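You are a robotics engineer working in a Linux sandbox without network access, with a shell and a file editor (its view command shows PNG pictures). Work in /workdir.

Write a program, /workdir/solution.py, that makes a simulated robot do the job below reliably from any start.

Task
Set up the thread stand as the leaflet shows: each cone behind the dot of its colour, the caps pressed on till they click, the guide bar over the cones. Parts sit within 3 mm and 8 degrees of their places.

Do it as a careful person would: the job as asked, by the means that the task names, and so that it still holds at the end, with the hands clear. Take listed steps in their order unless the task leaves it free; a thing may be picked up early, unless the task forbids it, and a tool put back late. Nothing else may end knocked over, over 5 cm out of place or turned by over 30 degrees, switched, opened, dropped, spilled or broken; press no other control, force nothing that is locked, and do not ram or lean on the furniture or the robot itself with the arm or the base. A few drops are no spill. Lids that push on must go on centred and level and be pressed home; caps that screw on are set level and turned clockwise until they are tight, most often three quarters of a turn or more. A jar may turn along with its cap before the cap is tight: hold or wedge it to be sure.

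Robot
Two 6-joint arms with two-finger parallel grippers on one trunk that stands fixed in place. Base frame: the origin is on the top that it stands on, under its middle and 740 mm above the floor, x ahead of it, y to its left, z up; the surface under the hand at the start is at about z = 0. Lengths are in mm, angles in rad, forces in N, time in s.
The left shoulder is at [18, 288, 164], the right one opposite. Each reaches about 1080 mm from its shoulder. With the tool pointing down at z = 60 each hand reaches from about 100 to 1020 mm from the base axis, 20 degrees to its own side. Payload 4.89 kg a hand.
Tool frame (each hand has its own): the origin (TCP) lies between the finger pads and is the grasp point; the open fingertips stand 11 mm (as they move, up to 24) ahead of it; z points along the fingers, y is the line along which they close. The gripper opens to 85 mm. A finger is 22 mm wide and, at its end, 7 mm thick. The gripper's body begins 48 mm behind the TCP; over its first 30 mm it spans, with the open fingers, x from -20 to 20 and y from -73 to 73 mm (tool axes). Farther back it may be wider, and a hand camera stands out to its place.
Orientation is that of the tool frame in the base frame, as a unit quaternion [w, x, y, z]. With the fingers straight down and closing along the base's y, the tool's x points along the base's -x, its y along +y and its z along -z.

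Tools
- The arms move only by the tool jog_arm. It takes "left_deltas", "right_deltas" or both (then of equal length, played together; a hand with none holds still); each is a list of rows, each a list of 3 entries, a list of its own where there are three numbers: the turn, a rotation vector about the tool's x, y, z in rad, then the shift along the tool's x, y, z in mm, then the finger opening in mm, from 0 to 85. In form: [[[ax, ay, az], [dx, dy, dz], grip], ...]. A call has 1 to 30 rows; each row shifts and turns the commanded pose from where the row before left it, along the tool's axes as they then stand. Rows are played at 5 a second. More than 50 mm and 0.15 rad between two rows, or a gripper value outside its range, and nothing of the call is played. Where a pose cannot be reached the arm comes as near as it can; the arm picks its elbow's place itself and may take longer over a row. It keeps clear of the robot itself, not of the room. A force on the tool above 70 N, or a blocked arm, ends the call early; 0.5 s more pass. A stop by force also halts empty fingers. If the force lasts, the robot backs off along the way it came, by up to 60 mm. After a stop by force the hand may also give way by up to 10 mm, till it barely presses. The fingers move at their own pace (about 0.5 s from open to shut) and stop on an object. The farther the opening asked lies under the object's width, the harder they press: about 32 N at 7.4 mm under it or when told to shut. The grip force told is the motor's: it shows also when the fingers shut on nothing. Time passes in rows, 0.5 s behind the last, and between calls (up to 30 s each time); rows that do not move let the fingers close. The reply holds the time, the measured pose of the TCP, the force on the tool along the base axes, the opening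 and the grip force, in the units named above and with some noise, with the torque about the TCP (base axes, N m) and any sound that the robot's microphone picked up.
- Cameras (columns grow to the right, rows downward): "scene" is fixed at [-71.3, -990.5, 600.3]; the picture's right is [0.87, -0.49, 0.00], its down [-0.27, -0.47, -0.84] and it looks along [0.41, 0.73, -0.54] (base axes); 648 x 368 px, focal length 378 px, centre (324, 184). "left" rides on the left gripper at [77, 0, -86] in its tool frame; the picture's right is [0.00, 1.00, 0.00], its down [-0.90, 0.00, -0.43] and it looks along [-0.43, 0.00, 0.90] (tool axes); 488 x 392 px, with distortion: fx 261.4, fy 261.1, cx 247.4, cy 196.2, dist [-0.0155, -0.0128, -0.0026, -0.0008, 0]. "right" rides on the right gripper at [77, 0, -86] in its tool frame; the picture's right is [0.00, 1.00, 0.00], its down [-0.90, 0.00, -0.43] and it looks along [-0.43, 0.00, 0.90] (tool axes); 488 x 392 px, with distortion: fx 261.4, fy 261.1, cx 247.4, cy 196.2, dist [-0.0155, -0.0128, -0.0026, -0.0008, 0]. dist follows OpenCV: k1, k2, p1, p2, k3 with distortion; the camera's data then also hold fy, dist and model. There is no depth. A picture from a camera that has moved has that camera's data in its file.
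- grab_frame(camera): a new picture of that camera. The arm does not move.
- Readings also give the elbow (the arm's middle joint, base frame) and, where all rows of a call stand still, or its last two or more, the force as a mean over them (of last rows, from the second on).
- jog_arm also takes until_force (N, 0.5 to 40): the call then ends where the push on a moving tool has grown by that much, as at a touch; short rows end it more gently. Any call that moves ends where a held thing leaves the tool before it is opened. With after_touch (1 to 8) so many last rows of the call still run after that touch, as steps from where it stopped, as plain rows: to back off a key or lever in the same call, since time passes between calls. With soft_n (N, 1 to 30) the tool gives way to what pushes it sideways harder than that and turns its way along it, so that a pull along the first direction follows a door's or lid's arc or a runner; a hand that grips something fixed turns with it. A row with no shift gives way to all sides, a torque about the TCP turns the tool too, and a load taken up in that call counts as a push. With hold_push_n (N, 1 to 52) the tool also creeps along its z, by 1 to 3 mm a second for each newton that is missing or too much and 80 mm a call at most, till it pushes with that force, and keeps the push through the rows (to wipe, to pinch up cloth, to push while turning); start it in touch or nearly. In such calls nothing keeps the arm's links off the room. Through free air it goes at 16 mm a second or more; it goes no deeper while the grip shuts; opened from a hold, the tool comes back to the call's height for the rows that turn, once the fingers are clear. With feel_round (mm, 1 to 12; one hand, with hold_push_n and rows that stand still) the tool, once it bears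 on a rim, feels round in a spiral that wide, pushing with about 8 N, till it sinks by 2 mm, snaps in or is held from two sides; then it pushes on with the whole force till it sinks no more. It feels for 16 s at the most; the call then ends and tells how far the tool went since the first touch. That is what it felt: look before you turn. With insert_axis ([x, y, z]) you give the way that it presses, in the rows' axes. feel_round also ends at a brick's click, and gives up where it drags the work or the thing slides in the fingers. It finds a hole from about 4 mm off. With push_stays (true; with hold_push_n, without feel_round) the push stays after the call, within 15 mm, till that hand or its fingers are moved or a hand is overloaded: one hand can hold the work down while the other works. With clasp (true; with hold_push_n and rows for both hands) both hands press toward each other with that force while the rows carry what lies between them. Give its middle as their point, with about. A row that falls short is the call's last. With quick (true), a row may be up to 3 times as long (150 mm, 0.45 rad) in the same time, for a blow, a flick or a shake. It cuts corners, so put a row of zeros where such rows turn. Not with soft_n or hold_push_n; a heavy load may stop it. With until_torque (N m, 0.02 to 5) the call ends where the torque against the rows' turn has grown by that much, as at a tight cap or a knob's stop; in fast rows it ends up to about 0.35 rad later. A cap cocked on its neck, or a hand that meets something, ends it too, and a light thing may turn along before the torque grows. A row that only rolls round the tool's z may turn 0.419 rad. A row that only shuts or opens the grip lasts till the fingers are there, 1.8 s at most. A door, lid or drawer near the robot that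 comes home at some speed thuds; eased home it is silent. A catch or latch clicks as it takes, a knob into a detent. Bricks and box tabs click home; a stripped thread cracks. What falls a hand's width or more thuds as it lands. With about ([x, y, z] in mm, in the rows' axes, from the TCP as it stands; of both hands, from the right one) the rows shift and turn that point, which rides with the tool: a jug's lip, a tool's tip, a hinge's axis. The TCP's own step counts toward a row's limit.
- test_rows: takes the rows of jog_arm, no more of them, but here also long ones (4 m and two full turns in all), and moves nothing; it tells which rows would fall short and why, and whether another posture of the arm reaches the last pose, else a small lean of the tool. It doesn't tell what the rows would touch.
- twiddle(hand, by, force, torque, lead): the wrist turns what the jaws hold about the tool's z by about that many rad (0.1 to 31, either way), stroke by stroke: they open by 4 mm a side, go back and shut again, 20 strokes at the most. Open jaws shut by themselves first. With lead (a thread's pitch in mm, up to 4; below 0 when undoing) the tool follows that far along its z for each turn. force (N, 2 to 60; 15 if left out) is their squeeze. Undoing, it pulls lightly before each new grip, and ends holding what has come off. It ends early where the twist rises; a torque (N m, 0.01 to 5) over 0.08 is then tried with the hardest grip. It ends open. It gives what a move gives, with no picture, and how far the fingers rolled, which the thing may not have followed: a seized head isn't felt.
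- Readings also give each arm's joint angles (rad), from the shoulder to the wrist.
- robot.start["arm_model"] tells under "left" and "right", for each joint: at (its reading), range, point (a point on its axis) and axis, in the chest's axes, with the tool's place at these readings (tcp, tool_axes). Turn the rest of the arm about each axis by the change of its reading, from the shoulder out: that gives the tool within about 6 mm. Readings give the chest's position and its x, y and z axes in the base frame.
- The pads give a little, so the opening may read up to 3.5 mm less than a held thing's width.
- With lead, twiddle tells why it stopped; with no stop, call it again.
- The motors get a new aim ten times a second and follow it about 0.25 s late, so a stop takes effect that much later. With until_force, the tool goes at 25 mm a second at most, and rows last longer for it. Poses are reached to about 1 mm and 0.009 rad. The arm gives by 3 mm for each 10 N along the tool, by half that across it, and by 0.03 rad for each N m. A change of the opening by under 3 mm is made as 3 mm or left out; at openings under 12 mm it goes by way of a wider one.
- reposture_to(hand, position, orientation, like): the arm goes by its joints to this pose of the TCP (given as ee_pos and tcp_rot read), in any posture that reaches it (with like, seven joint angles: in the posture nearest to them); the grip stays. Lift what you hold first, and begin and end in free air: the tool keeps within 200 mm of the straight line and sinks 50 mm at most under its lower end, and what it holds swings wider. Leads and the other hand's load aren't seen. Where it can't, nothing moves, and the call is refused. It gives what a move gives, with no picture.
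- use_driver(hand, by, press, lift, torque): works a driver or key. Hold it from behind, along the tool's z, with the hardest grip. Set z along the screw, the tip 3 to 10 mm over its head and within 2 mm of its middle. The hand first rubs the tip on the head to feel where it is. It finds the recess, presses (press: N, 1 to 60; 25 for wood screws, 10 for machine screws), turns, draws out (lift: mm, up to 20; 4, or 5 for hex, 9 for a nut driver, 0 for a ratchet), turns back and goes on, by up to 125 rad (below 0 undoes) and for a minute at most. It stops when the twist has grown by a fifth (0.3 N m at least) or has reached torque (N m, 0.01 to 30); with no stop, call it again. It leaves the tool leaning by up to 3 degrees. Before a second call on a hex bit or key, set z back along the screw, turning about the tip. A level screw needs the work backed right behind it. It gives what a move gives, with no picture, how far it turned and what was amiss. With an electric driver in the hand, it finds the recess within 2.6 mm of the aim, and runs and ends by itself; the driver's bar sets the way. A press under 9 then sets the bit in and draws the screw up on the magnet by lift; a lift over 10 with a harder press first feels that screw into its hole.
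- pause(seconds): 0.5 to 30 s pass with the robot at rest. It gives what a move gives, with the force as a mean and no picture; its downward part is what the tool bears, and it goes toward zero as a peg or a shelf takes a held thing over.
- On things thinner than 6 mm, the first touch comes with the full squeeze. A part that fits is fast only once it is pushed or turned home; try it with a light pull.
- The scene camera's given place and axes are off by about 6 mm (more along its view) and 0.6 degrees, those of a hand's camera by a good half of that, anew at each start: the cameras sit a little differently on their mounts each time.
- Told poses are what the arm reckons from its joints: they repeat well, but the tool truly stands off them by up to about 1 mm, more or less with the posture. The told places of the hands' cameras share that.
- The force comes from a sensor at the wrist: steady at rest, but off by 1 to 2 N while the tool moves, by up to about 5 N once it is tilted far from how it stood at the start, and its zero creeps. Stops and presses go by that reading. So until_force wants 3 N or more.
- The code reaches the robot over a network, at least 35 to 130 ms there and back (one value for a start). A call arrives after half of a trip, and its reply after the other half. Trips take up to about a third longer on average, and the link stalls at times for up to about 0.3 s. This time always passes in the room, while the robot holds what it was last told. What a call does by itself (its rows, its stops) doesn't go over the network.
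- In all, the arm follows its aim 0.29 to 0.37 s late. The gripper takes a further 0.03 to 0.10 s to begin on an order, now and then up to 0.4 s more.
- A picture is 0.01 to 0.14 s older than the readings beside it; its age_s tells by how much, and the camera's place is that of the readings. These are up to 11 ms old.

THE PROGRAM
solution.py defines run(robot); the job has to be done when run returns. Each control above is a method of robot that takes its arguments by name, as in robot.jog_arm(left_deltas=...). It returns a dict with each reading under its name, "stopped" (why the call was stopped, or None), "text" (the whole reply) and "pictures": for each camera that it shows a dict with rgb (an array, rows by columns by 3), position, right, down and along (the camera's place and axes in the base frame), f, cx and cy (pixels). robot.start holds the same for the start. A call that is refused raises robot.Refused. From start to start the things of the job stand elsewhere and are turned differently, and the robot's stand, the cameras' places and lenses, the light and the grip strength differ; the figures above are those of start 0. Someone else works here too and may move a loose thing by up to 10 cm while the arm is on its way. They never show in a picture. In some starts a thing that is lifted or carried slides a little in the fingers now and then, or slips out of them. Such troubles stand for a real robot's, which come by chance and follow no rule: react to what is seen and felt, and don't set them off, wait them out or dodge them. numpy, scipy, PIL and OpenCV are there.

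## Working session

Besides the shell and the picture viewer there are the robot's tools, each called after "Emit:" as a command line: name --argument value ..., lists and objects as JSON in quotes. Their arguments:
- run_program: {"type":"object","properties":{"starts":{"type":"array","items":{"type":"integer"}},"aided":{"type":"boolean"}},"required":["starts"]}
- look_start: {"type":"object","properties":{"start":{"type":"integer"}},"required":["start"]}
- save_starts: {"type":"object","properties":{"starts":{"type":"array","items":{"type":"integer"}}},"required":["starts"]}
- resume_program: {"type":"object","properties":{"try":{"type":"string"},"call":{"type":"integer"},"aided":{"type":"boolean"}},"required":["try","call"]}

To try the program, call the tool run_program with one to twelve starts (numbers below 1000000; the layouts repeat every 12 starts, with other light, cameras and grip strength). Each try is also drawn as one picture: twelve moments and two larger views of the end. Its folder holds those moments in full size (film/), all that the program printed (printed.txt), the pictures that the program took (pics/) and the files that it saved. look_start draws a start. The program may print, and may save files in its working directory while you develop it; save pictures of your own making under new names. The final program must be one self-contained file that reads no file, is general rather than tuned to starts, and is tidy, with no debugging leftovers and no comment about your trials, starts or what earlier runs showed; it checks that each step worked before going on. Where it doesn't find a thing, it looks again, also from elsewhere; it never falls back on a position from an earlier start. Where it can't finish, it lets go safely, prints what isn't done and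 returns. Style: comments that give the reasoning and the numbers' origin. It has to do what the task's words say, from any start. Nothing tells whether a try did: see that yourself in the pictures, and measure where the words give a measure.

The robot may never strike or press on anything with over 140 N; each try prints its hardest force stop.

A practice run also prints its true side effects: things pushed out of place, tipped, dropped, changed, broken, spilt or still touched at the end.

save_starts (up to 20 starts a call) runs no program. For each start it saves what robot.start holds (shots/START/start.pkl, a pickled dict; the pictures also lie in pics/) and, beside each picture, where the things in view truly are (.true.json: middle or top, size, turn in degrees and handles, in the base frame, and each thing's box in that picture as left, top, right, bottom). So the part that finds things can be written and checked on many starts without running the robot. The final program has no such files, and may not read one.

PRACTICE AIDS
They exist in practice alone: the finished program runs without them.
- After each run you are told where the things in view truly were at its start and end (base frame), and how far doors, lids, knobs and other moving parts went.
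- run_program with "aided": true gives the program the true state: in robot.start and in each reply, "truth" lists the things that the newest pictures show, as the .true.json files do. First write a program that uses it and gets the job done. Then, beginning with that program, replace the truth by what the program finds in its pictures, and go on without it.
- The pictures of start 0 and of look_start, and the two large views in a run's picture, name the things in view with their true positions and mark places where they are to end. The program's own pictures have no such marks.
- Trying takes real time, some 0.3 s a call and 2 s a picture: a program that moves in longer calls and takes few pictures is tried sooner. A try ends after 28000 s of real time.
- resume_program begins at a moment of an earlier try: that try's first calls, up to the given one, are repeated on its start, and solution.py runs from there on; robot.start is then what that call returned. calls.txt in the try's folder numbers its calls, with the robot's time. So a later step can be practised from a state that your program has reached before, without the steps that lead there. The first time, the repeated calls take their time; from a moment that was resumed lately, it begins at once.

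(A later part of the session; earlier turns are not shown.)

View /workdir/dev/scenes.png

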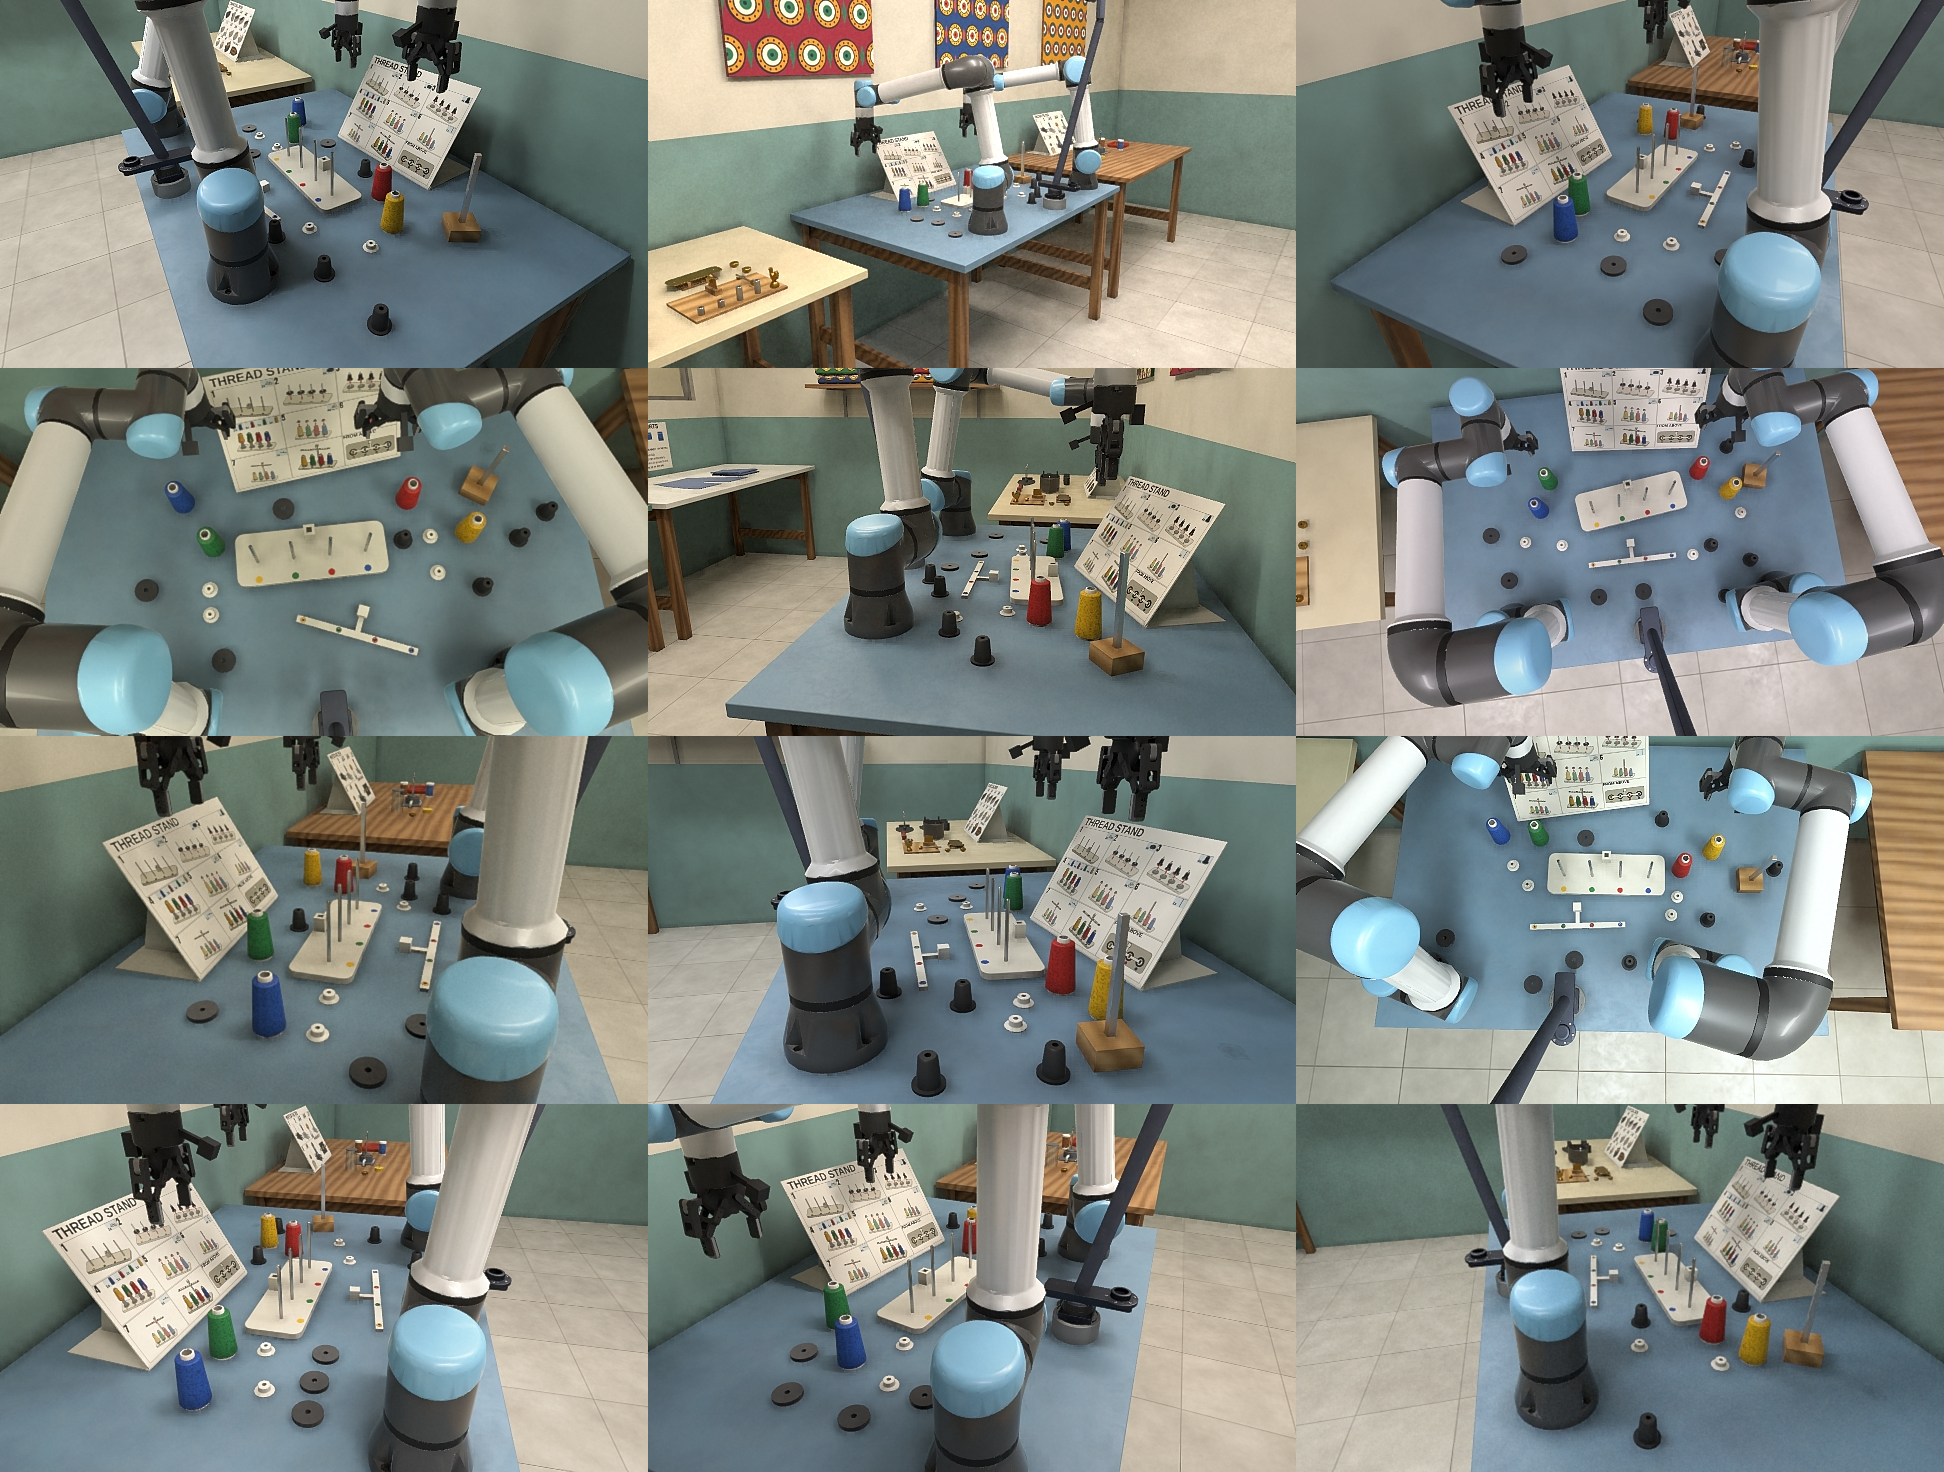

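```bash
cd /workdir; cat > dev/lib0.py <<'EOF'
import numpy as np, cv2, pickle
from scipy.spatial.transform import Rotation as Rot
DOWN=np.array([[-1.,0,0],[0,1,0],[0,0,-1]])
def Rz(a): return Rot.from_rotvec([0,0,a]).as_matrix()
def Ry(a): return Rot.from_rotvec([0,a,0]).as_matrix()
def Rx(a): return Rot.from_rotvec([a,0,0]).as_matrix()
def quat(q): return Rot.from_quat([q[1],q[2],q[3],q[0]]).as_matrix()
class B:
    def __init__(s,robot):
        s.r=robot; s.last=robot.start; s.grip={'left':85,'right':85}; s.n=0
    def pose(s,h): return np.array(s.last[h+'_ee_pos'],float),quat(s.last[h+'_tcp_rot'])
    def rows(s,h,p1,R1,step=45,grip=None):
        p0,R0=s.pose(h); rv=Rot.from_matrix(R0.T@R1).as_rotvec()
        n=int(max(1,np.ceil(np.linalg.norm(p1-p0)/step),np.ceil(np.linalg.norm(rv)/.14)))
        g=s.grip[h] if grip is None else grip; s.grip[h]=g
        out=[]
        for i in range(n):
            R=R0@Rot.from_rotvec(rv*i/n).as_matrix()
            out.append([list(map(float,rv/n)),list(map(float,R.T@(p1-p0)/n)),float(g)])
        return out
    def go(s,h,p,R=None,step=45,grip=None,**kw):
        p=np.array(p,float)
        if R is None: R=s.pose(h)[1]
        rows=s.rows(h,p,R,step,grip)
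        for i in range(0,len(rows),30):
            s.last=s.r.jog_arm(**{h+'_deltas':rows[i:i+30]},**kw)
            if s.last['stopped']: print('STOP',s.last['stopped']); break
        q,Rq=s.pose(h)
        print(h,'t',s.last['t'],'goal',p.round(1),'err',(q-p).round(2),Rot.from_matrix(R.T@Rq).as_rotvec().round(4),'F',s.last[h+'_contact_force'],'w',s.last[h+'_width'],list(s.last.get('pictures',{})))
        return s.last
    def pic(s,h,name=None):
        r=s.r.grab_frame(camera=h)
        s.n+=1
        pickle.dump(r,open(f'{name or "p%02d"%s.n}.pkl','wb'))
        return r
EOF
cat > dev/e1.py <<'EOF'
def run(robot):
    b=B(robot)
    print(robot.start.keys())
    for t in robot.start.get('truth',[]): print(t)
    b.go('left',[600,300,400])
    r=b.go('left',[400,400,400]); print(r['text']); print(r.keys())
    b.go('right',[522,-404,420])
    # leaflet at about (640,-150), leaning
    for (x,y,z,t) in [(500,-190,350,0.3),(540,-100,300,0.4),(560,-200,300,0.4),(580,-300,300,0.4),(560,-300,230,0.4),(530,-200,230,0.4),(510,-100,230,0.4)]:
        b.go('right',[x,y,z],Ry(-t)@DOWN)
        r=b.pic('right')
    print(r['text']); print(r.keys())
    b.go('right',[400,-150,350],DOWN)
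    b.pic('right')
    b.go('right',[250,-150,350],DOWN)
    b.pic('right')
    b.go('right',[400,-450,350],DOWN)
    b.pic('right')
    b.pic('scene')
EOF
cat dev/lib0.py dev/e1.py > solution.py
```

```text
(no output)
```

Emit:
run_program --starts '[0]' --aided true

```text
start 0: the program ran to its end; ended at 21 s after 24 calls; force stops 0; side effects: none; picture: runs/003_start0/film.png
truly, at the start (base frame, mm): thread stand base middle [367.0, -152.0, 74.0], turned -89.0 degrees; felt pad middle [329.0, 262.0, 5.0], turned -35.0 degrees; cone holder middle [168.0, -341.0, 24.0], turned -46.0 degrees; yellow thread cone middle [427.0, -454.0, 53.0], turned -82.0 degrees; felt pad middle [269.0, 72.0, 5.0], turned -94.0 degrees; cone holder middle [209.0, -501.0, 24.0], turned 82.0 degrees; green thread cone middle [433.0, 91.0, 53.0], turned -98.0 degrees; felt pad middle [520.0, 9.0, 5.0], turned -113.0 degrees; cone holder middle [518.0, -214.0, 24.0], turned 158.0 degrees; red thread cone middle [485.0, -336.0, 53.0], turned -86.0 degrees; cone holder middle [234.0, -661.0, 24.0], turned -59.0 degrees; blue thread cone middle [509.0, 205.0, 53.0], turned 41.0 degrees; square mast middle [557.0, -550.0, 111.0], turned -121.0 degrees; thread guide bar middle [197.0, -147.0, 13.0], turned -78.0 degrees; spool cap middle [339.0, 182.0, 8.0], turned -88.0 degrees; spool cap middle [341.0, -485.0, 8.0], turned 39.0 degrees
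truly, at the end (base frame, mm): thread stand base middle [367.0, -152.0, 74.0], turned -89.0 degrees; felt pad middle [329.0, 262.0, 5.0], turned -35.0 degrees; cone holder middle [168.0, -341.0, 24.0], turned -46.0 degrees; yellow thread cone middle [427.0, -454.0, 53.0], turned -82.0 degrees; cone holder middle [209.0, -501.0, 24.0], turned 82.0 degrees; green thread cone middle [433.0, 91.0, 53.0], turned -98.0 degrees; felt pad middle [520.0, 9.0, 5.0], turned -113.0 degrees; cone holder middle [518.0, -214.0, 24.0], turned 158.0 degrees; red thread cone middle [485.0, -336.0, 53.0], turned -86.0 degrees; cone holder middle [234.0, -661.0, 24.0], turned -59.0 degrees; blue thread cone middle [509.0, 205.0, 53.0], turned 41.0 degrees; square mast middle [557.0, -550.0, 111.0], turned -121.0 degrees; thread guide bar middle [197.0, -147.0, 13.0], turned -78.0 degrees; spool cap middle [339.0, 182.0, 8.0], turned -88.0 degrees; spool cap middle [341.0, -485.0, 8.0], turned 39.0 degrees; spool cap middle [357.0, 70.0, 8.0], turned -70.0 degrees
 w 85.2 []
t: 3.6
left_ee_pos: [400.0, 400.0, 401.1]
left_tcp_rot: [0.003, -0.001, 1.0, -0.002]
left_contact_force: [0.2, 0.2, 0.2]
left_moment: [-0.02, 0.05, 0.02]
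left_width: 85.2
left_gripper_force: 0.0
left_joint angles: [-0.349, -0.412, 0.0, 1.752, 1.344, 1.566, -0.347]
left_elbow: [-96.9, 355.2, 554.3]
right_ee_pos: [522.5, -404.7, 337.1]
right_tcp_rot: [0.0, -0.001, 1.0, -0.001]
right_contact_force: [-0.6, 0.1, 0.4]
right_moment: [-0.02, -0.07, 0.03]
right_width: 85.2
right_gripper_force: 0.1
right_joint angles: [-0.26, -0.115, 0.0, 1.705, 1.59, 1.573, -0.262]
right_elbow: [14.0, -400.9, 586.0]
left joints allow a turn about the tool's z of: [2.618, -3.316]
chest position: [-0.1, -0.0, 164.1]
chest axes: [[1.0, 0.0001, 0.0], [-0.0001, 1.0, 0.0], [0.0, 0.0, 1.0]]
dict_keys(['stopped', 'text', 't', 'left_ee_pos', 'left_tcp_rot', 'left_contact_force', 'left_moment', 'left_width', 'left_gripper_force', 'left_joint angles', 'left_elbow', 'right_ee_pos', 'right_tcp_rot', 'right_contact_force', 'right_moment', 'right_width', 'right_gripper_force', 'right_joint angles', 'right_elbow', "left joints allow a turn about the tool's z of", 'chest position', 'chest axes', 'truth', 'pictures'])
right t 4.7 goal [ 522. -404.  420.] err [-0.3  0.   0. ] [ 0.    -0.002  0.   ] F [-0.2, 0.2, 0.2] w 85.2 []
right t 6.6 goal [ 500. -190.  350.] err [0.3 0.4 0.3] [ 0.0006 -0.001   0.004 ] F [0.9, -0.4, -0.9] w 85.2 []
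right t 8.0 goal [ 540. -100.  300.] err [-0.8 -0.4 -0.4] [0.0004 0.0076 0.002 ] F [-0.3, -0.5, -1.3] w 85.2 []
right t 9.6 goal [ 560. -200.  300.] err [ 0.9  0.  -0.3] [-0.0043 -0.0026 -0.0012] F [0.6, -0.2, -1.0] w 85.2 []
right t 10.9 goal [ 580. -300.  300.] err [0.4 0.4 1.1] [-0.0043 -0.0026 -0.0012] F [0.5, -0.1, -1.4] w 85.2 []
right t 12.1 goal [ 560. -300.  230.] err [ 0.5 -0.1 -0.2] [ 0.0031 -0.0007 -0.0047] F [0.6, -1.2, -1.0] w 85.2 []
right t 13.5 goal [ 530. -200.  230.] err [-0.4 -0.1 -0.2] [ 0.007   0.0013 -0.0055] F [0.9, -0.4, -1.2] w 85.2 []
right t 14.9 goal [ 510. -100.  230.] err [0.6 0.4 0.6] [ 0.0032 -0.0046  0.0055] F [0.7, 0.0, -1.0] w 85.2 []
taken
dict_keys(['stopped', 'text', 'taken', 'truth', 'pictures'])
right t 16.5 goal [ 400. -150.  350.] err [ 1.1 -1.6  0.2] [-0.012 -0.002 -0.002] F [0.1, 0.7, 0.5] w 85.2 []
right t 18.1 goal [ 250. -150.  350.] err [-1.1  0.1  0.5] [0.006 0.004 0.   ] F [0.0, -0.1, 0.8] w 85.2 []
right t 20.5 goal [ 400. -450.  350.] err [-0.2  0.2 -0.2] [-0.004  0.002 -0.002] F [0.1, 0.7, 0.2] w 85.2 []
```

```bash
cd /workdir; ls -R runs/003_start0 | head -60; head -c 5000 runs/003_start0/printed.txt; cat runs/003_start0/calls.txt | cut -c1-200; ls
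```

```text
runs/003_start0:
calls.txt
film
film.png
p01.pkl
p02.pkl
p03.pkl
p04.pkl
p05.pkl
p06.pkl
p07.pkl
p08.pkl
p09.pkl
p10.pkl
p11.pkl
pics
printed.txt
solution.py

runs/003_start0/film:
00_0s.png
01_0s.png
02_7s.png
03_7s.png
04_12s.png
05_12s.png
06_18s.png
07_18s.png
08_21s.png
09_21s.png
10_21s.png
11_21s.png

runs/003_start0/pics:
000_left.json
000_left.png
000_right.json
000_right.png
000_scene.json
000_scene.png
006_right.json
006_right.png
008_right.json
008_right.png
010_right.json
010_right.png
012_right.json
012_right.png
015_right.json
015_right.png
017_right.json
017_right.png
019_right.json
019_right.png
021_right.json
021_right.png
024_right.json
024_right.png
026_right.json
026_right.png
dict_keys(['stopped', 'text', 't', 'left_ee_pos', 'left_tcp_rot', 'left_contact_force', 'left_moment', 'left_width', 'left_gripper_force', 'left_joint angles', 'left_elbow', 'right_ee_pos', 'right_tcp_rot', 'right_contact_force', 'right_moment', 'right_width', 'right_gripper_force', 'right_joint angles', 'right_elbow', 'chest position', 'chest axes', 'truth', 'pictures', 'arm_model'])
{'name': 'thread stand base', 'centre': [367.0, -152.0, 74.0], 'size': [356.0, 128.0, 149.0], 'yaw': -89.0, 'tilt': 0, 'foot_top_z': [0.0, 149.0]}
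{'name': 'felt pad', 'centre': [329.0, 262.0, 5.0], 'size': [54.0, 54.0, 9.0], 'yaw': -35.0, 'tilt': 0, 'foot_top_z': [0.0, 9.0]}
{'name': 'cone holder', 'centre': [168.0, -341.0, 24.0], 'size': [46.0, 44.0, 47.0], 'yaw': -46.0, 'tilt': 0, 'foot_top_z': [0.0, 47.0]}
{'name': 'yellow thread cone', 'centre': [427.0, -454.0, 53.0], 'size': [56.0, 56.0, 105.0], 'yaw': -82.0, 'tilt': 0, 'foot_top_z': [0.0, 105.0]}
{'name': 'felt pad', 'centre': [269.0, 72.0, 5.0], 'size': [54.0, 54.0, 9.0], 'yaw': -94.0, 'tilt': 0, 'foot_top_z': [0.0, 9.0]}
{'name': 'cone holder', 'centre': [209.0, -501.0, 24.0], 'size': [46.0, 44.0, 47.0], 'yaw': 82.0, 'tilt': 0, 'foot_top_z': [0.0, 47.0]}
{'name': 'green thread cone', 'centre': [433.0, 91.0, 53.0], 'size': [56.0, 56.0, 105.0], 'yaw': -98.0, 'tilt': 0, 'foot_top_z': [0.0, 105.0]}
{'name': 'felt pad', 'centre': [520.0, 9.0, 5.0], 'size': [54.0, 54.0, 9.0], 'yaw': -113.0, 'tilt': 0, 'foot_top_z': [0.0, 9.0]}
{'name': 'cone holder', 'centre': [518.0, -214.0, 24.0], 'size': [46.0, 44.0, 47.0], 'yaw': 158.0, 'tilt': 0, 'foot_top_z': [0.0, 47.0]}
{'name': 'red thread cone', 'centre': [485.0, -336.0, 53.0], 'size': [56.0, 56.0, 105.0], 'yaw': -86.0, 'tilt': 0, 'foot_top_z': [0.0, 105.0]}
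{'name': 'cone holder', 'centre': [234.0, -661.0, 24.0], 'size': [46.0, 44.0, 47.0], 'yaw': -59.0, 'tilt': 0, 'foot_top_z': [0.0, 47.0]}
{'name': 'blue thread cone', 'centre': [509.0, 205.0, 53.0], 'size': [56.0, 56.0, 105.0], 'yaw': 41.0, 'tilt': 0, 'foot_top_z': [0.0, 105.0]}
{'name': 'square mast', 'centre': [557.0, -550.0, 111.0], 'size': [12.0, 12.0, 210.0], 'yaw': -121.0, 'tilt': 0, 'foot_top_z': [6.0, 216.0]}
{'name': 'thread guide bar', 'centre': [197.0, -147.0, 13.0], 'size': [284.0, 75.0, 26.0], 'yaw': -78.0, 'tilt': 0, 'foot_top_z': [0.0, 26.0]}
{'name': 'spool cap', 'centre': [339.0, 182.0, 8.0], 'size': [36.0, 36.0, 16.0], 'yaw': -88.0, 'tilt': 0, 'foot_top_z': [0.0, 16.0]}
{'name': 'spool cap', 'centre': [341.0, -485.0, 8.0], 'size': [36.0, 36.0, 16.0], 'yaw': 39.0, 'tilt': 0, 'foot_top_z': [0.0, 16.0]}
left t 1.9 goal [600. 300. 400.] err [ 0.1 -0.7  0.4] [ 0.002 -0.004  0.   ] F [-0.1, -0.2, -0.2] w 85.2 []
left t 3.6 goal [400. 400. 400.] err [0.  0.  1.1] [ 0.    -0.002  0.   ] F [0.2, 0.2, 0.2] w 85.2 []
t: 3.6
left_ee_pos: [400.0, 400.0, 401.1]
left_tcp_rot: [0.003, -0.001, 1.0, -0.002]
left_contact_force: [0.2, 0.2, 0.2]
left_moment: [-0.02, 0.05, 0.02]
left_width: 85.2
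left_gripper_force: 0.0
left_joint angles: [-0.349, -0.412, 0.0, 1.752, 1.344, 1.566, -0.347]
left_elbow: [-96.9, 355.2, 554.3]
right_ee_pos: [522.5, -404.7, 337.1]
right_tcp_rot: [0.0, -0.001, 1.0, -0.001]
right_contact_force: [-0.6, 0.1, 0.4]
right_moment: [-0.02, -0.07, 0.03]
right_width: 85.2
right_gripper_force: 0.1
right_joint angles: [-0.26, -0.115, 0.0, 1.705, 1.59, 1.573, -0.262]
right_elbow: [14.0, -400.9, 586.0]
left joints allow a turn about the tool's z of: [2.618, -3.316]
chest position: [-0.1, -0.0, 164.1]
chest axes: [[1.0, 0.0001, 0.0], [-0.0001, 1.0, 0.0], [0.0, 0.0, 1.0]]
dict_keys(['stopped', 'text', 't', 'left_ee_pos', 'left_tcp_rot', 'left_contact_force', 'left_moment', 'left_width', 'left_gripper_force', 'left_joint angles', 'left_elbow', 'right_ee_pos', 'right_tcp_rot', 'right_contact_force', 'right_moment', 'right_width', 'right_gripper_force', 'right_joint angles', 'right_elbow', "left joints allow a turn about the tool's z of", 'chest position', 'chest axes', 'truth', 'pictures'])
right t 4.7 goal [ 522. -404.  420.] err [-0.3  0.   0. ] [ 0.    -0.002  0.   ] F [-0.2, 0.2, 0.2] w 85.2 []
right t 6.6 goal [ 500. -190.  350.] err [0.3 0.4 0.3] [ 0.0006 -0.001   0.004 ] F [0.9, -0.4, -0.9] w 85.2 []
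right t 8.0 goal [ 540. -100.  300.] err [-0.8 -0.4 -0.4] [0.0004 0.0076 0.002 ] F [-0.3, -0.5, -1.3] w 85.2 []
right t 9.6 goal [ 560. -200.  300.] err [ 0.9  0.  -0.3] [-0.0043 -0.0026 -0.0012] F [0.6, -0.2, -1.0] w 85.2 []
right t 10.9 goal [ 580. -300.  300.] err [0.4 0.4 1.1] [-0.0043 -0.0026 -0.0012] F [0.5, -0.1, -1.4] w 85.2 []
right t 12.1 goal [ 560. -300.  230.] err [ 0.5 -0.1 -0.2] [ 0.0031 -0.0007 -0.0047] F [0.6, -1.2, -1.0] w 85.2 []
right t 13.5 goal [ 530. -200.  230.] err [-0.4 -0.1 -0.2] [ 0.007   0.0013 -0.0055] F [0.9, -0.4, -1.2] w 85.2 []
right t 14.9 goal [ 510. -100.  230.] err [0.6 0.4 0.6] [ 0.0032 -0.0046  0.0055] F [0.7, 0.0, -1.0] w 85.2 []
taken
dict_keys(['stopped', 'text', 'taken', 'truth', 'pictures'])
right t 16.5 goal [ 400. -150.  3501 1.9 s jog_arm
2 3.6 s jog_arm
3 4.7 s jog_arm
4 6.6 s jog_arm
5 6.7 s grab_frame
6 8.0 s jog_arm
7 8.1 s grab_frame
8 9.6 s jog_arm
9 9.6 s grab_frame
10 10.9 s jog_arm
11 11.0 s grab_frame
12 12.1 s jog_arm
13 12.2 s grab_frame
14 13.5 s jog_arm
15 13.6 s grab_frame
16 14.9 s jog_arm
17 15.0 s grab_frame
18 16.5 s jog_arm
19 16.6 s grab_frame
20 18.1 s jog_arm
21 18.2 s grab_frame
22 20.5 s jog_arm
23 20.6 s grab_frame
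24 20.6 s grab_frame
dev
pics
runs
shots
solution.py
start0
```

View /workdir/runs/003_start0/film.png

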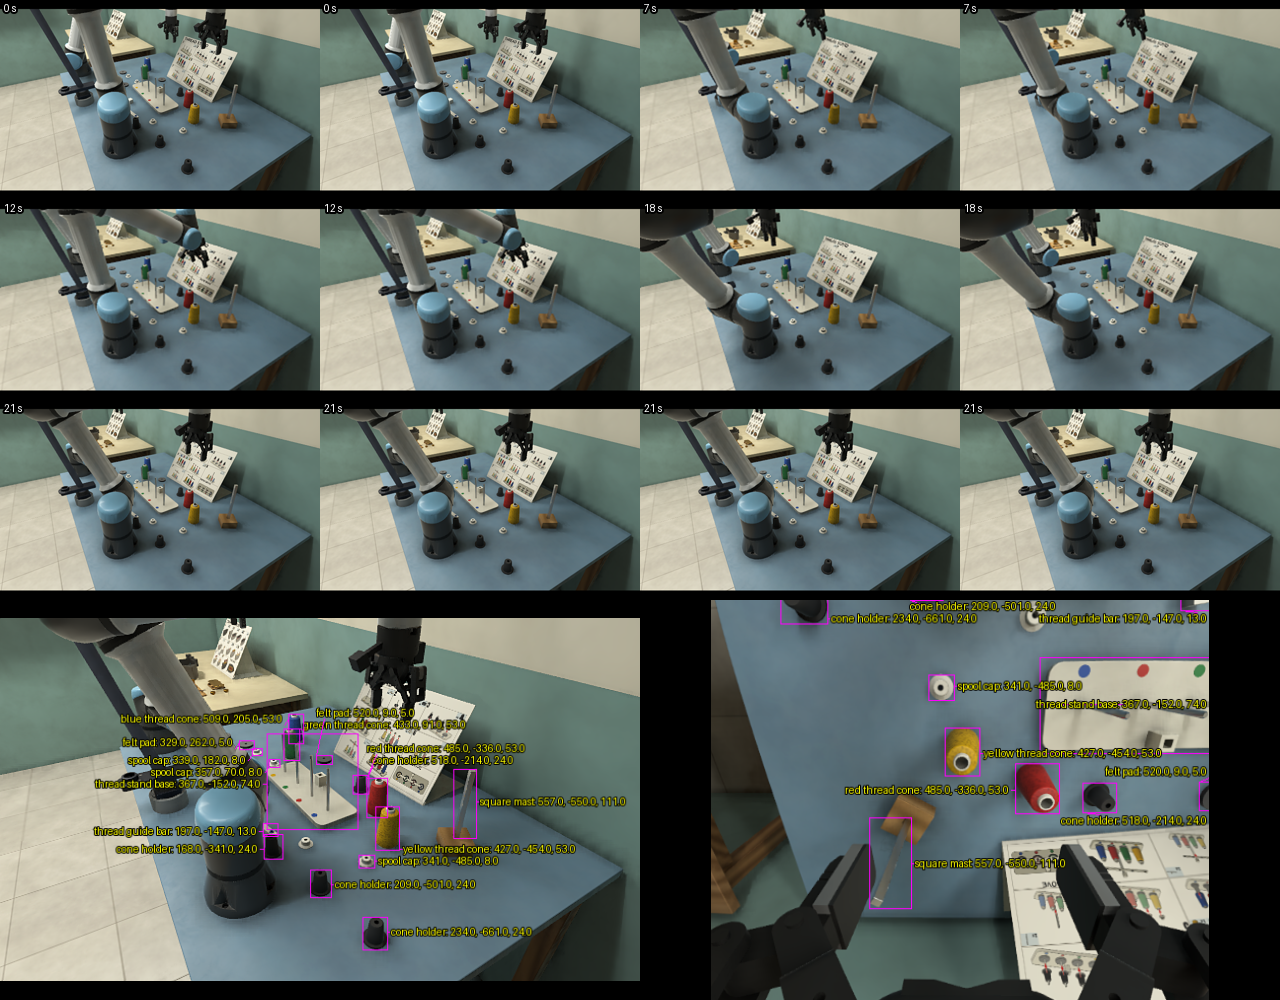

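```bash
cd /workdir; python3 -c "
import pickle, numpy as np, cv2
ims=[pickle.load(open(f'runs/003_start0/p{i:02d}.pkl','rb'))['pictures']['right']['rgb'][::-1,::-1] for i in range(1,11)]
f=lambda i:cv2.resize(i,None,fx=2,fy=2,interpolation=cv2.INTER_CUBIC)
cv2.imwrite('dev/a.png',np.vstack([np.hstack([f(ims[0]),f(ims[1])]),np.hstack([f(ims[2]),f(ims[3])])])[...,::-1])
cv2.imwrite('dev/b.png',np.vstack([np.hstack([f(ims[4]),f(ims[5])]),np.hstack([f(ims[6]),f(ims[7])])])[...,::-1])
"
```

```text
(no output)
```

View /workdir/dev/a.png

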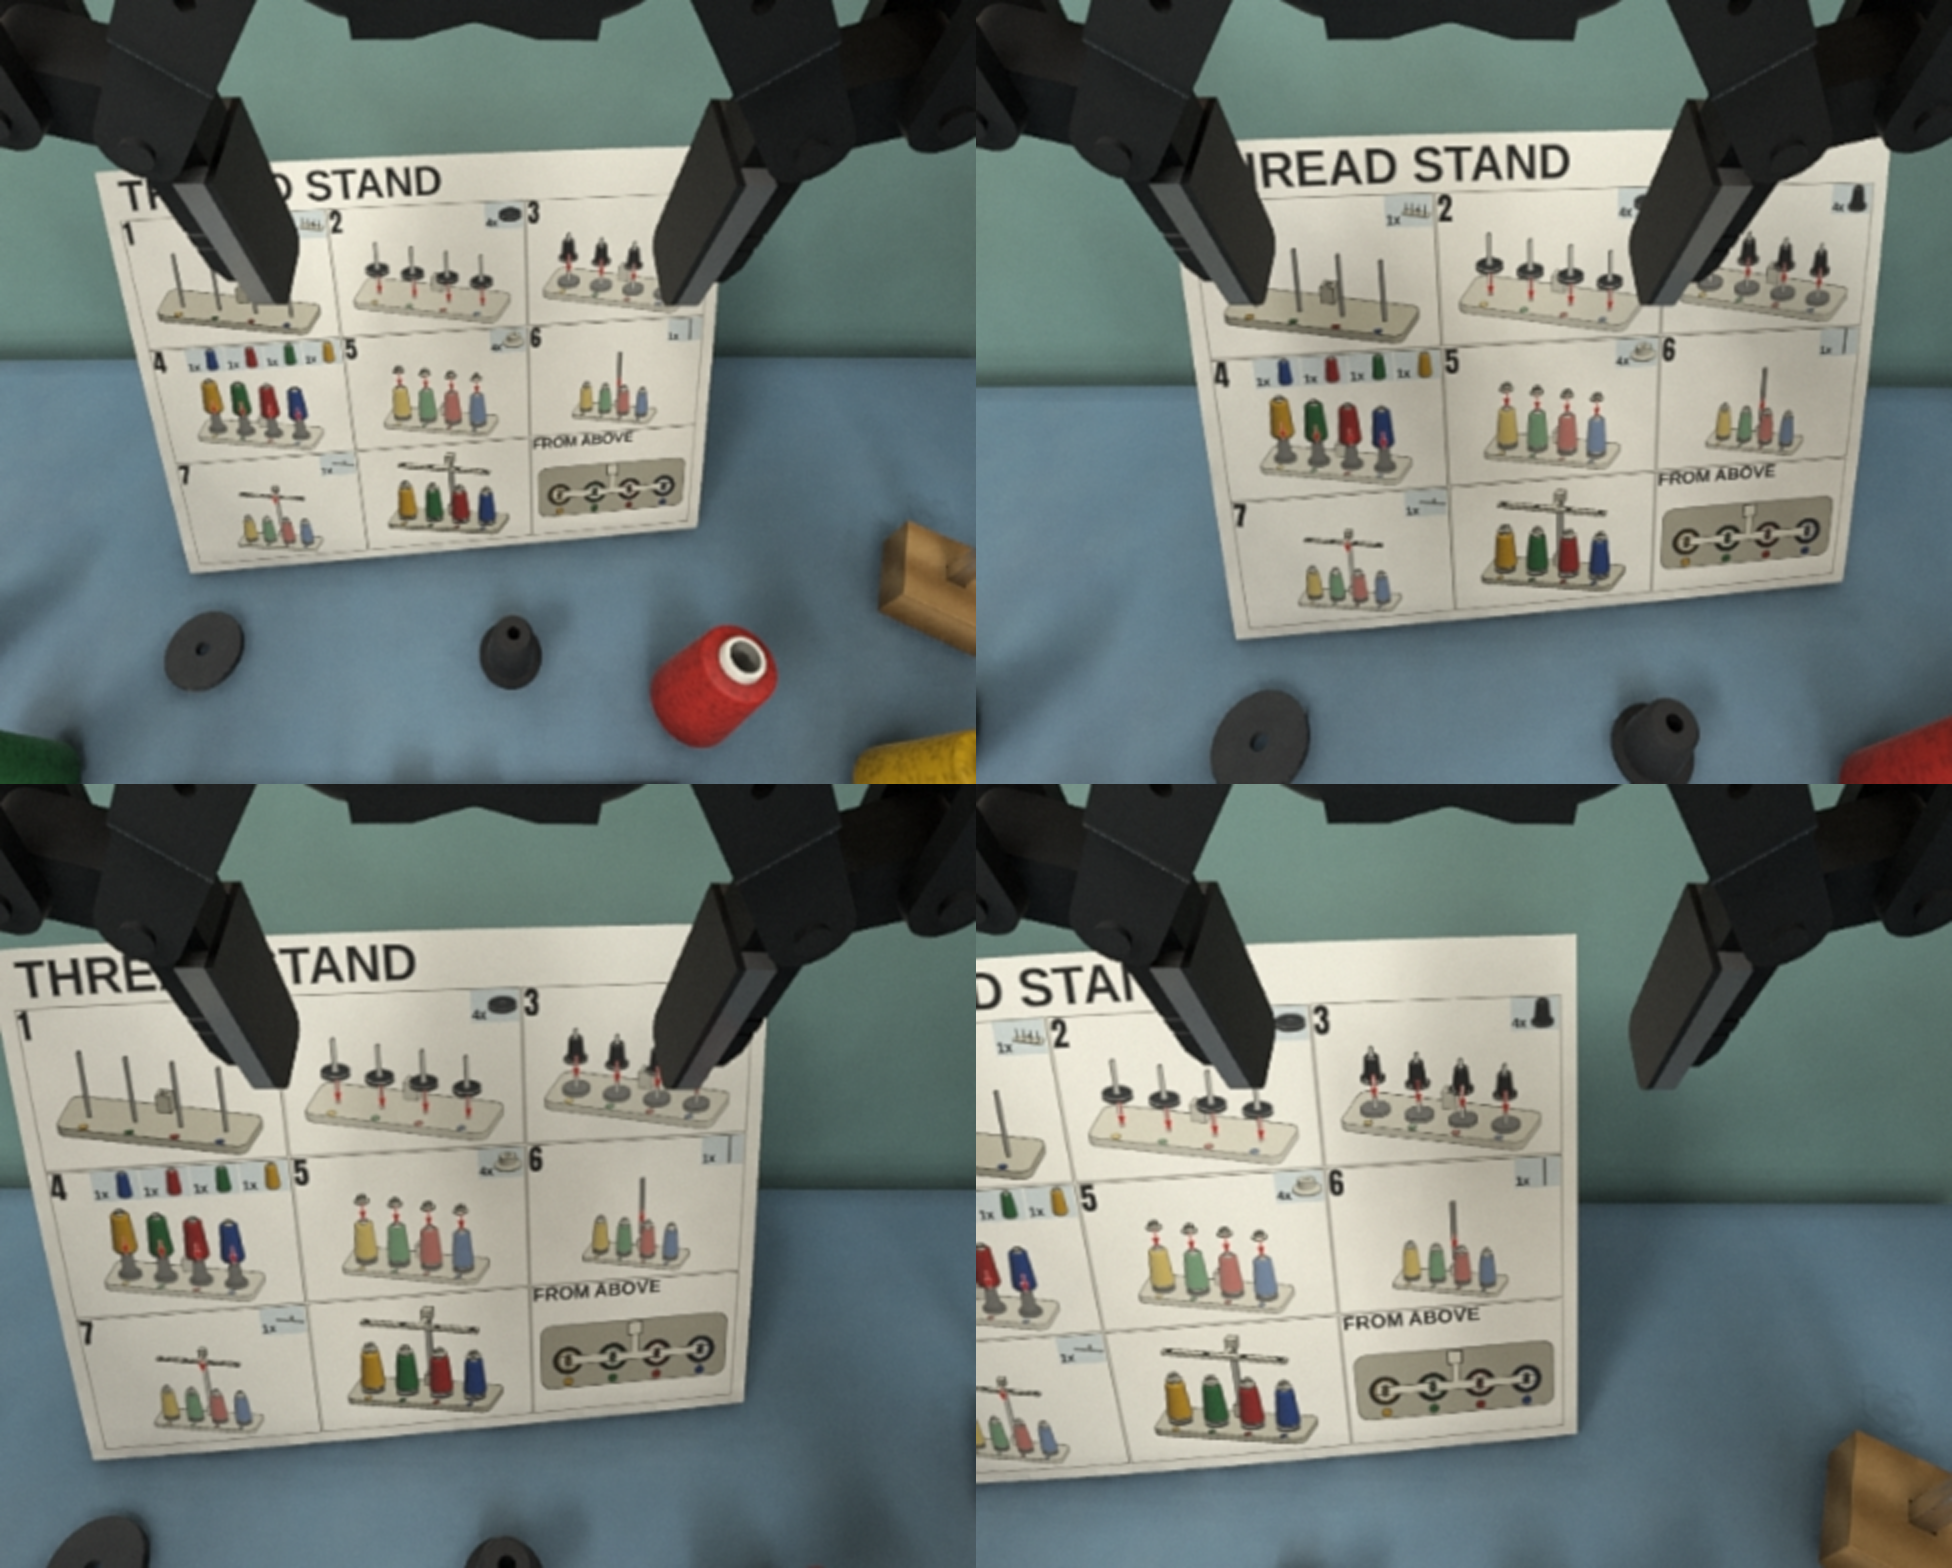

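View /workdir/dev/b.png

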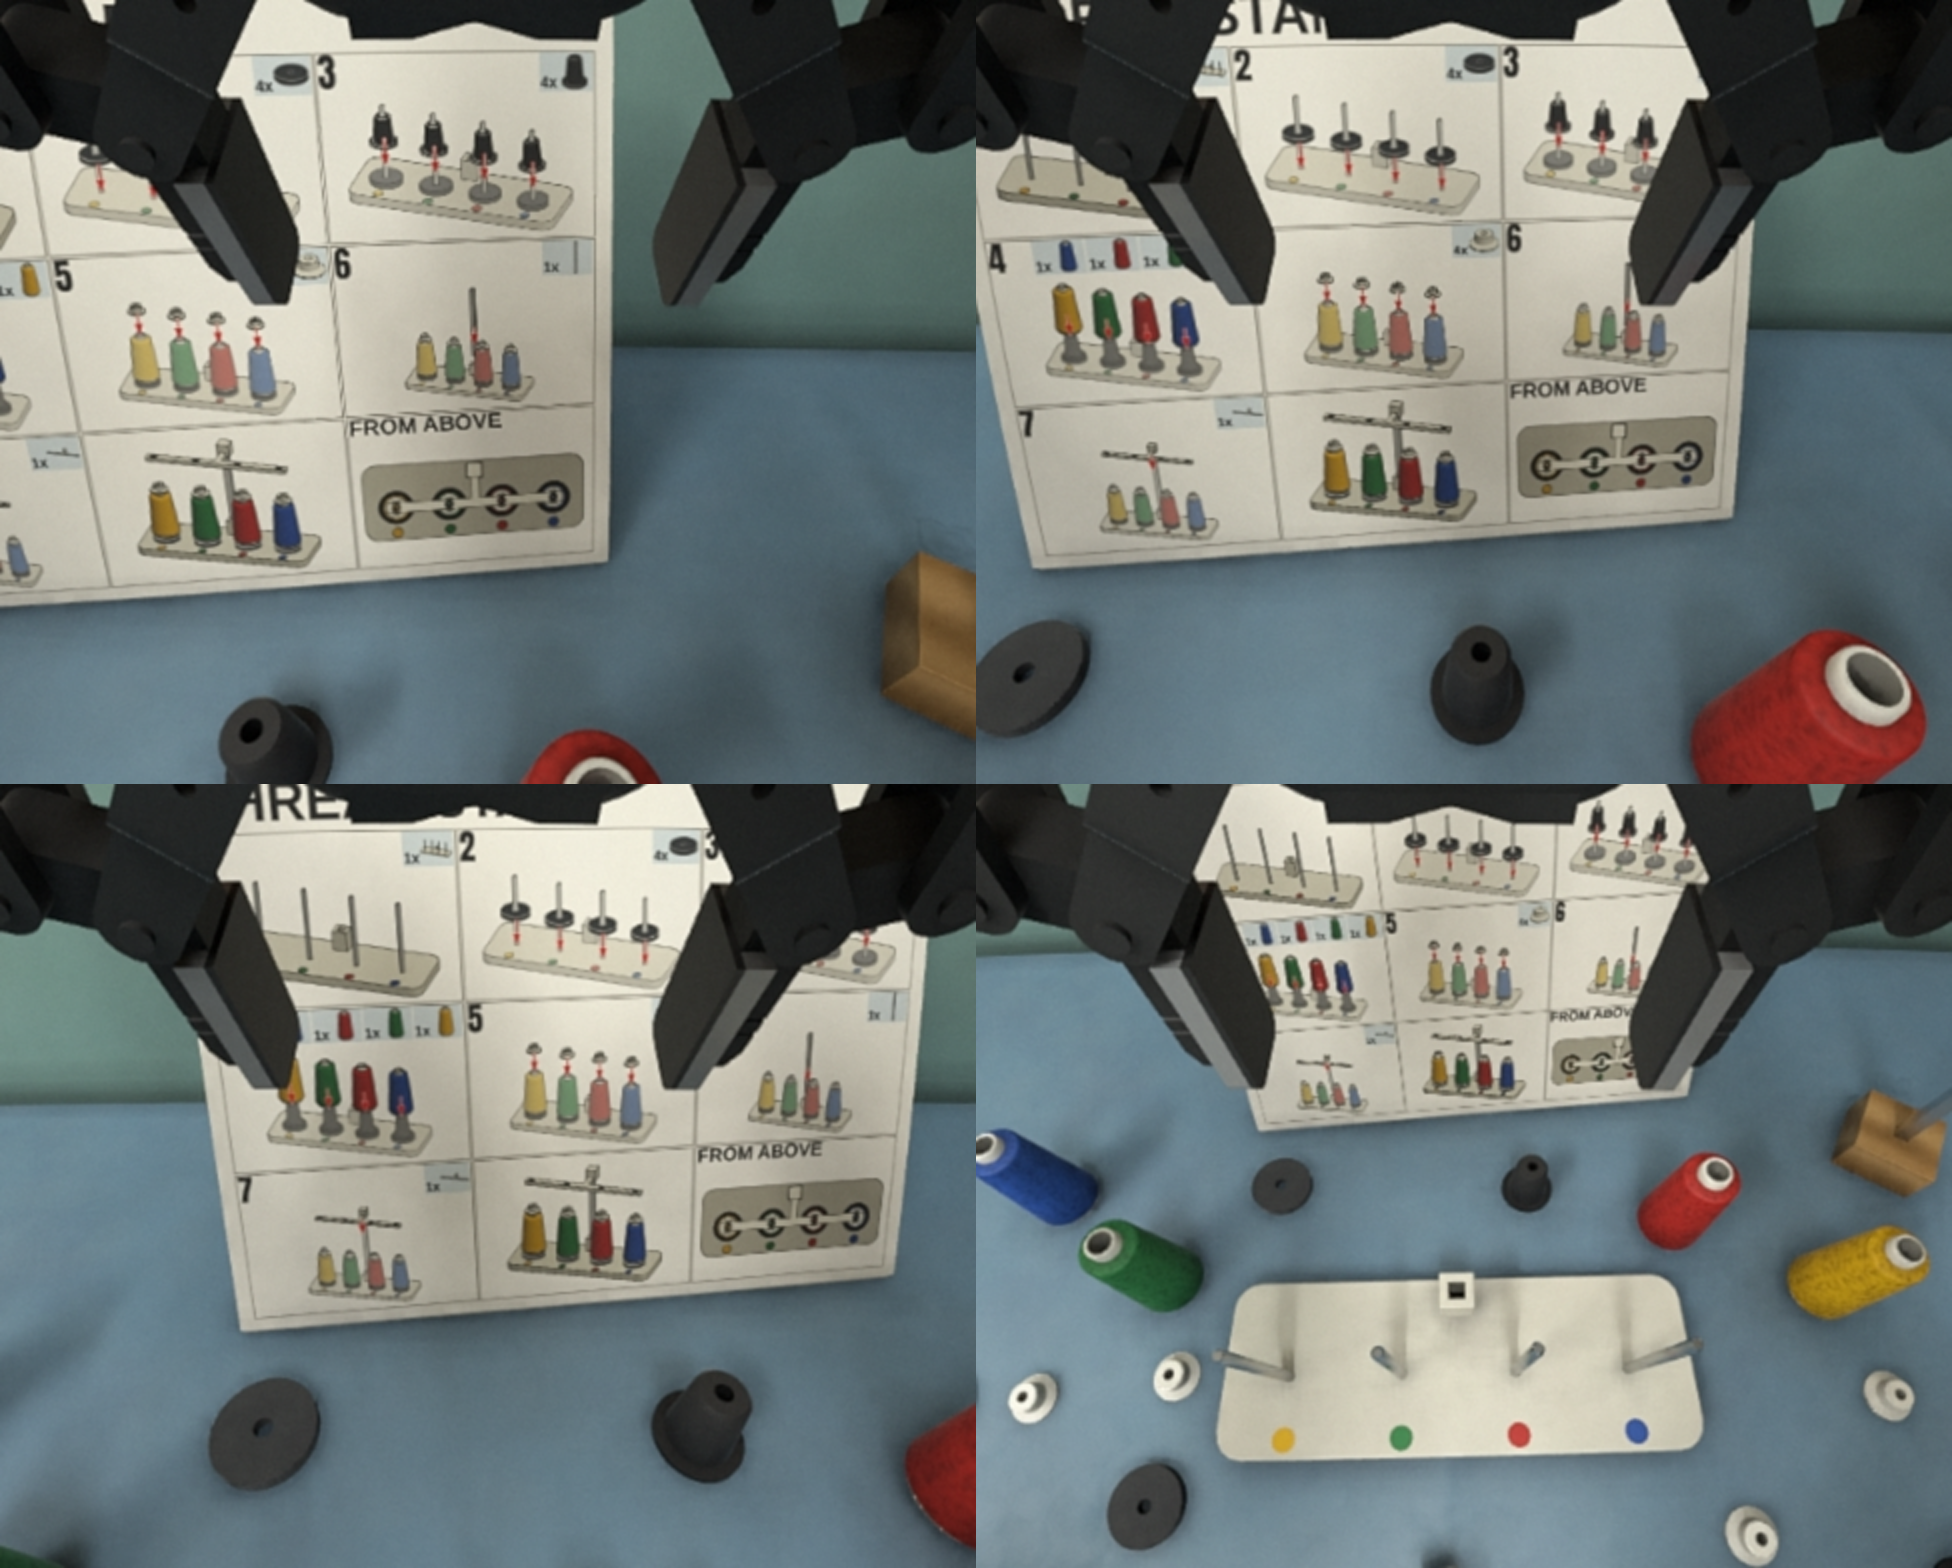

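```bash
cd /workdir; cat >> dev/lib0.py <<'EOF'
CAMP=np.array([77.,0,-86]); CAMA=np.array([-.43,0,.9027])
def lookat(target,dist,yaw,tilt):
    R=Rz(yaw)@Ry(-tilt)@DOWN
    cam=np.array(target,float)-dist*(R@CAMA)
    return cam-R@CAMP,R
EOF
cat > dev/e2.py <<'EOF'
def run(robot):
    b=B(robot)
    b.go('left',[600,300,400]); b.go('left',[400,400,400])
    b.go('right',[522,-404,420])
    def shot(h,name,p,yaw=0,tilt=0):
        b.go(h,p,Rz(yaw)@Ry(-tilt)@DOWN); b.pic(h,name)
    h='right'
    shot(h,'base0',[380,-150,300])
    shot(h,'base1',[380,-150,200])
    shot(h,'base2',[430,-150,185])
    shot(h,'base3',[380,-230,185])
    shot(h,'base4',[380,-70,185])
    shot(h,'base5',[330,-150,185],0,.5)
    shot(h,'base6',[290,-150,130],0,.7)
    shot(h,'base6b',[290,-150,200],0,.3)
    shot(h,'bar0',[230,-150,200])
    shot(h,'bar1',[230,-150,120])
    shot(h,'bar2',[230,-150,65])
    shot(h,'bar3',[220,-150,180],1.0)
    shot(h,'bar4',[220,-150,80],1.3)
    shot(h,'bar5',[220,-150,200],1.0)
    shot(h,'x',[340,-485,260],0)
    shot(h,'cap0',[340,-485,120],0)
    shot(h,'cap1',[340,-485,40],0)
    shot(h,'cone0',[427,-454,170],0)
    shot(h,'cone1',[467,-454,150],0)
    shot(h,'cone2',[367,-454,140],0,.5)
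    shot(h,'cone3',[340,-454,110],0,.7)
    shot(h,'mast0',[450,-550,260],0,.4)
    shot(h,'mast1',[557,-550,260],0,0)
    shot(h,'x',[400,-600,260],0,0)
    shot(h,'hold0',[260,-661,130],0,0)
    shot(h,'hold1',[234,-661,70],0,0)
    shot(h,'hold2',[280,-661,70],0,0)
    shot(h,'hold3',[220,-661,85],0,0.6)
    shot(h,'x',[300,-661,300],0,0)
    h='left'
    shot(h,'pad0',[329,262,200])
    shot(h,'pad1',[329,262,70])
    shot(h,'pad2',[329,262,35])
    shot(h,'x',[329,262,300])
    b.pic('scene','scene')
EOF
cat dev/lib0.py dev/e2.py > solution.py
```

```text
(no output)
```

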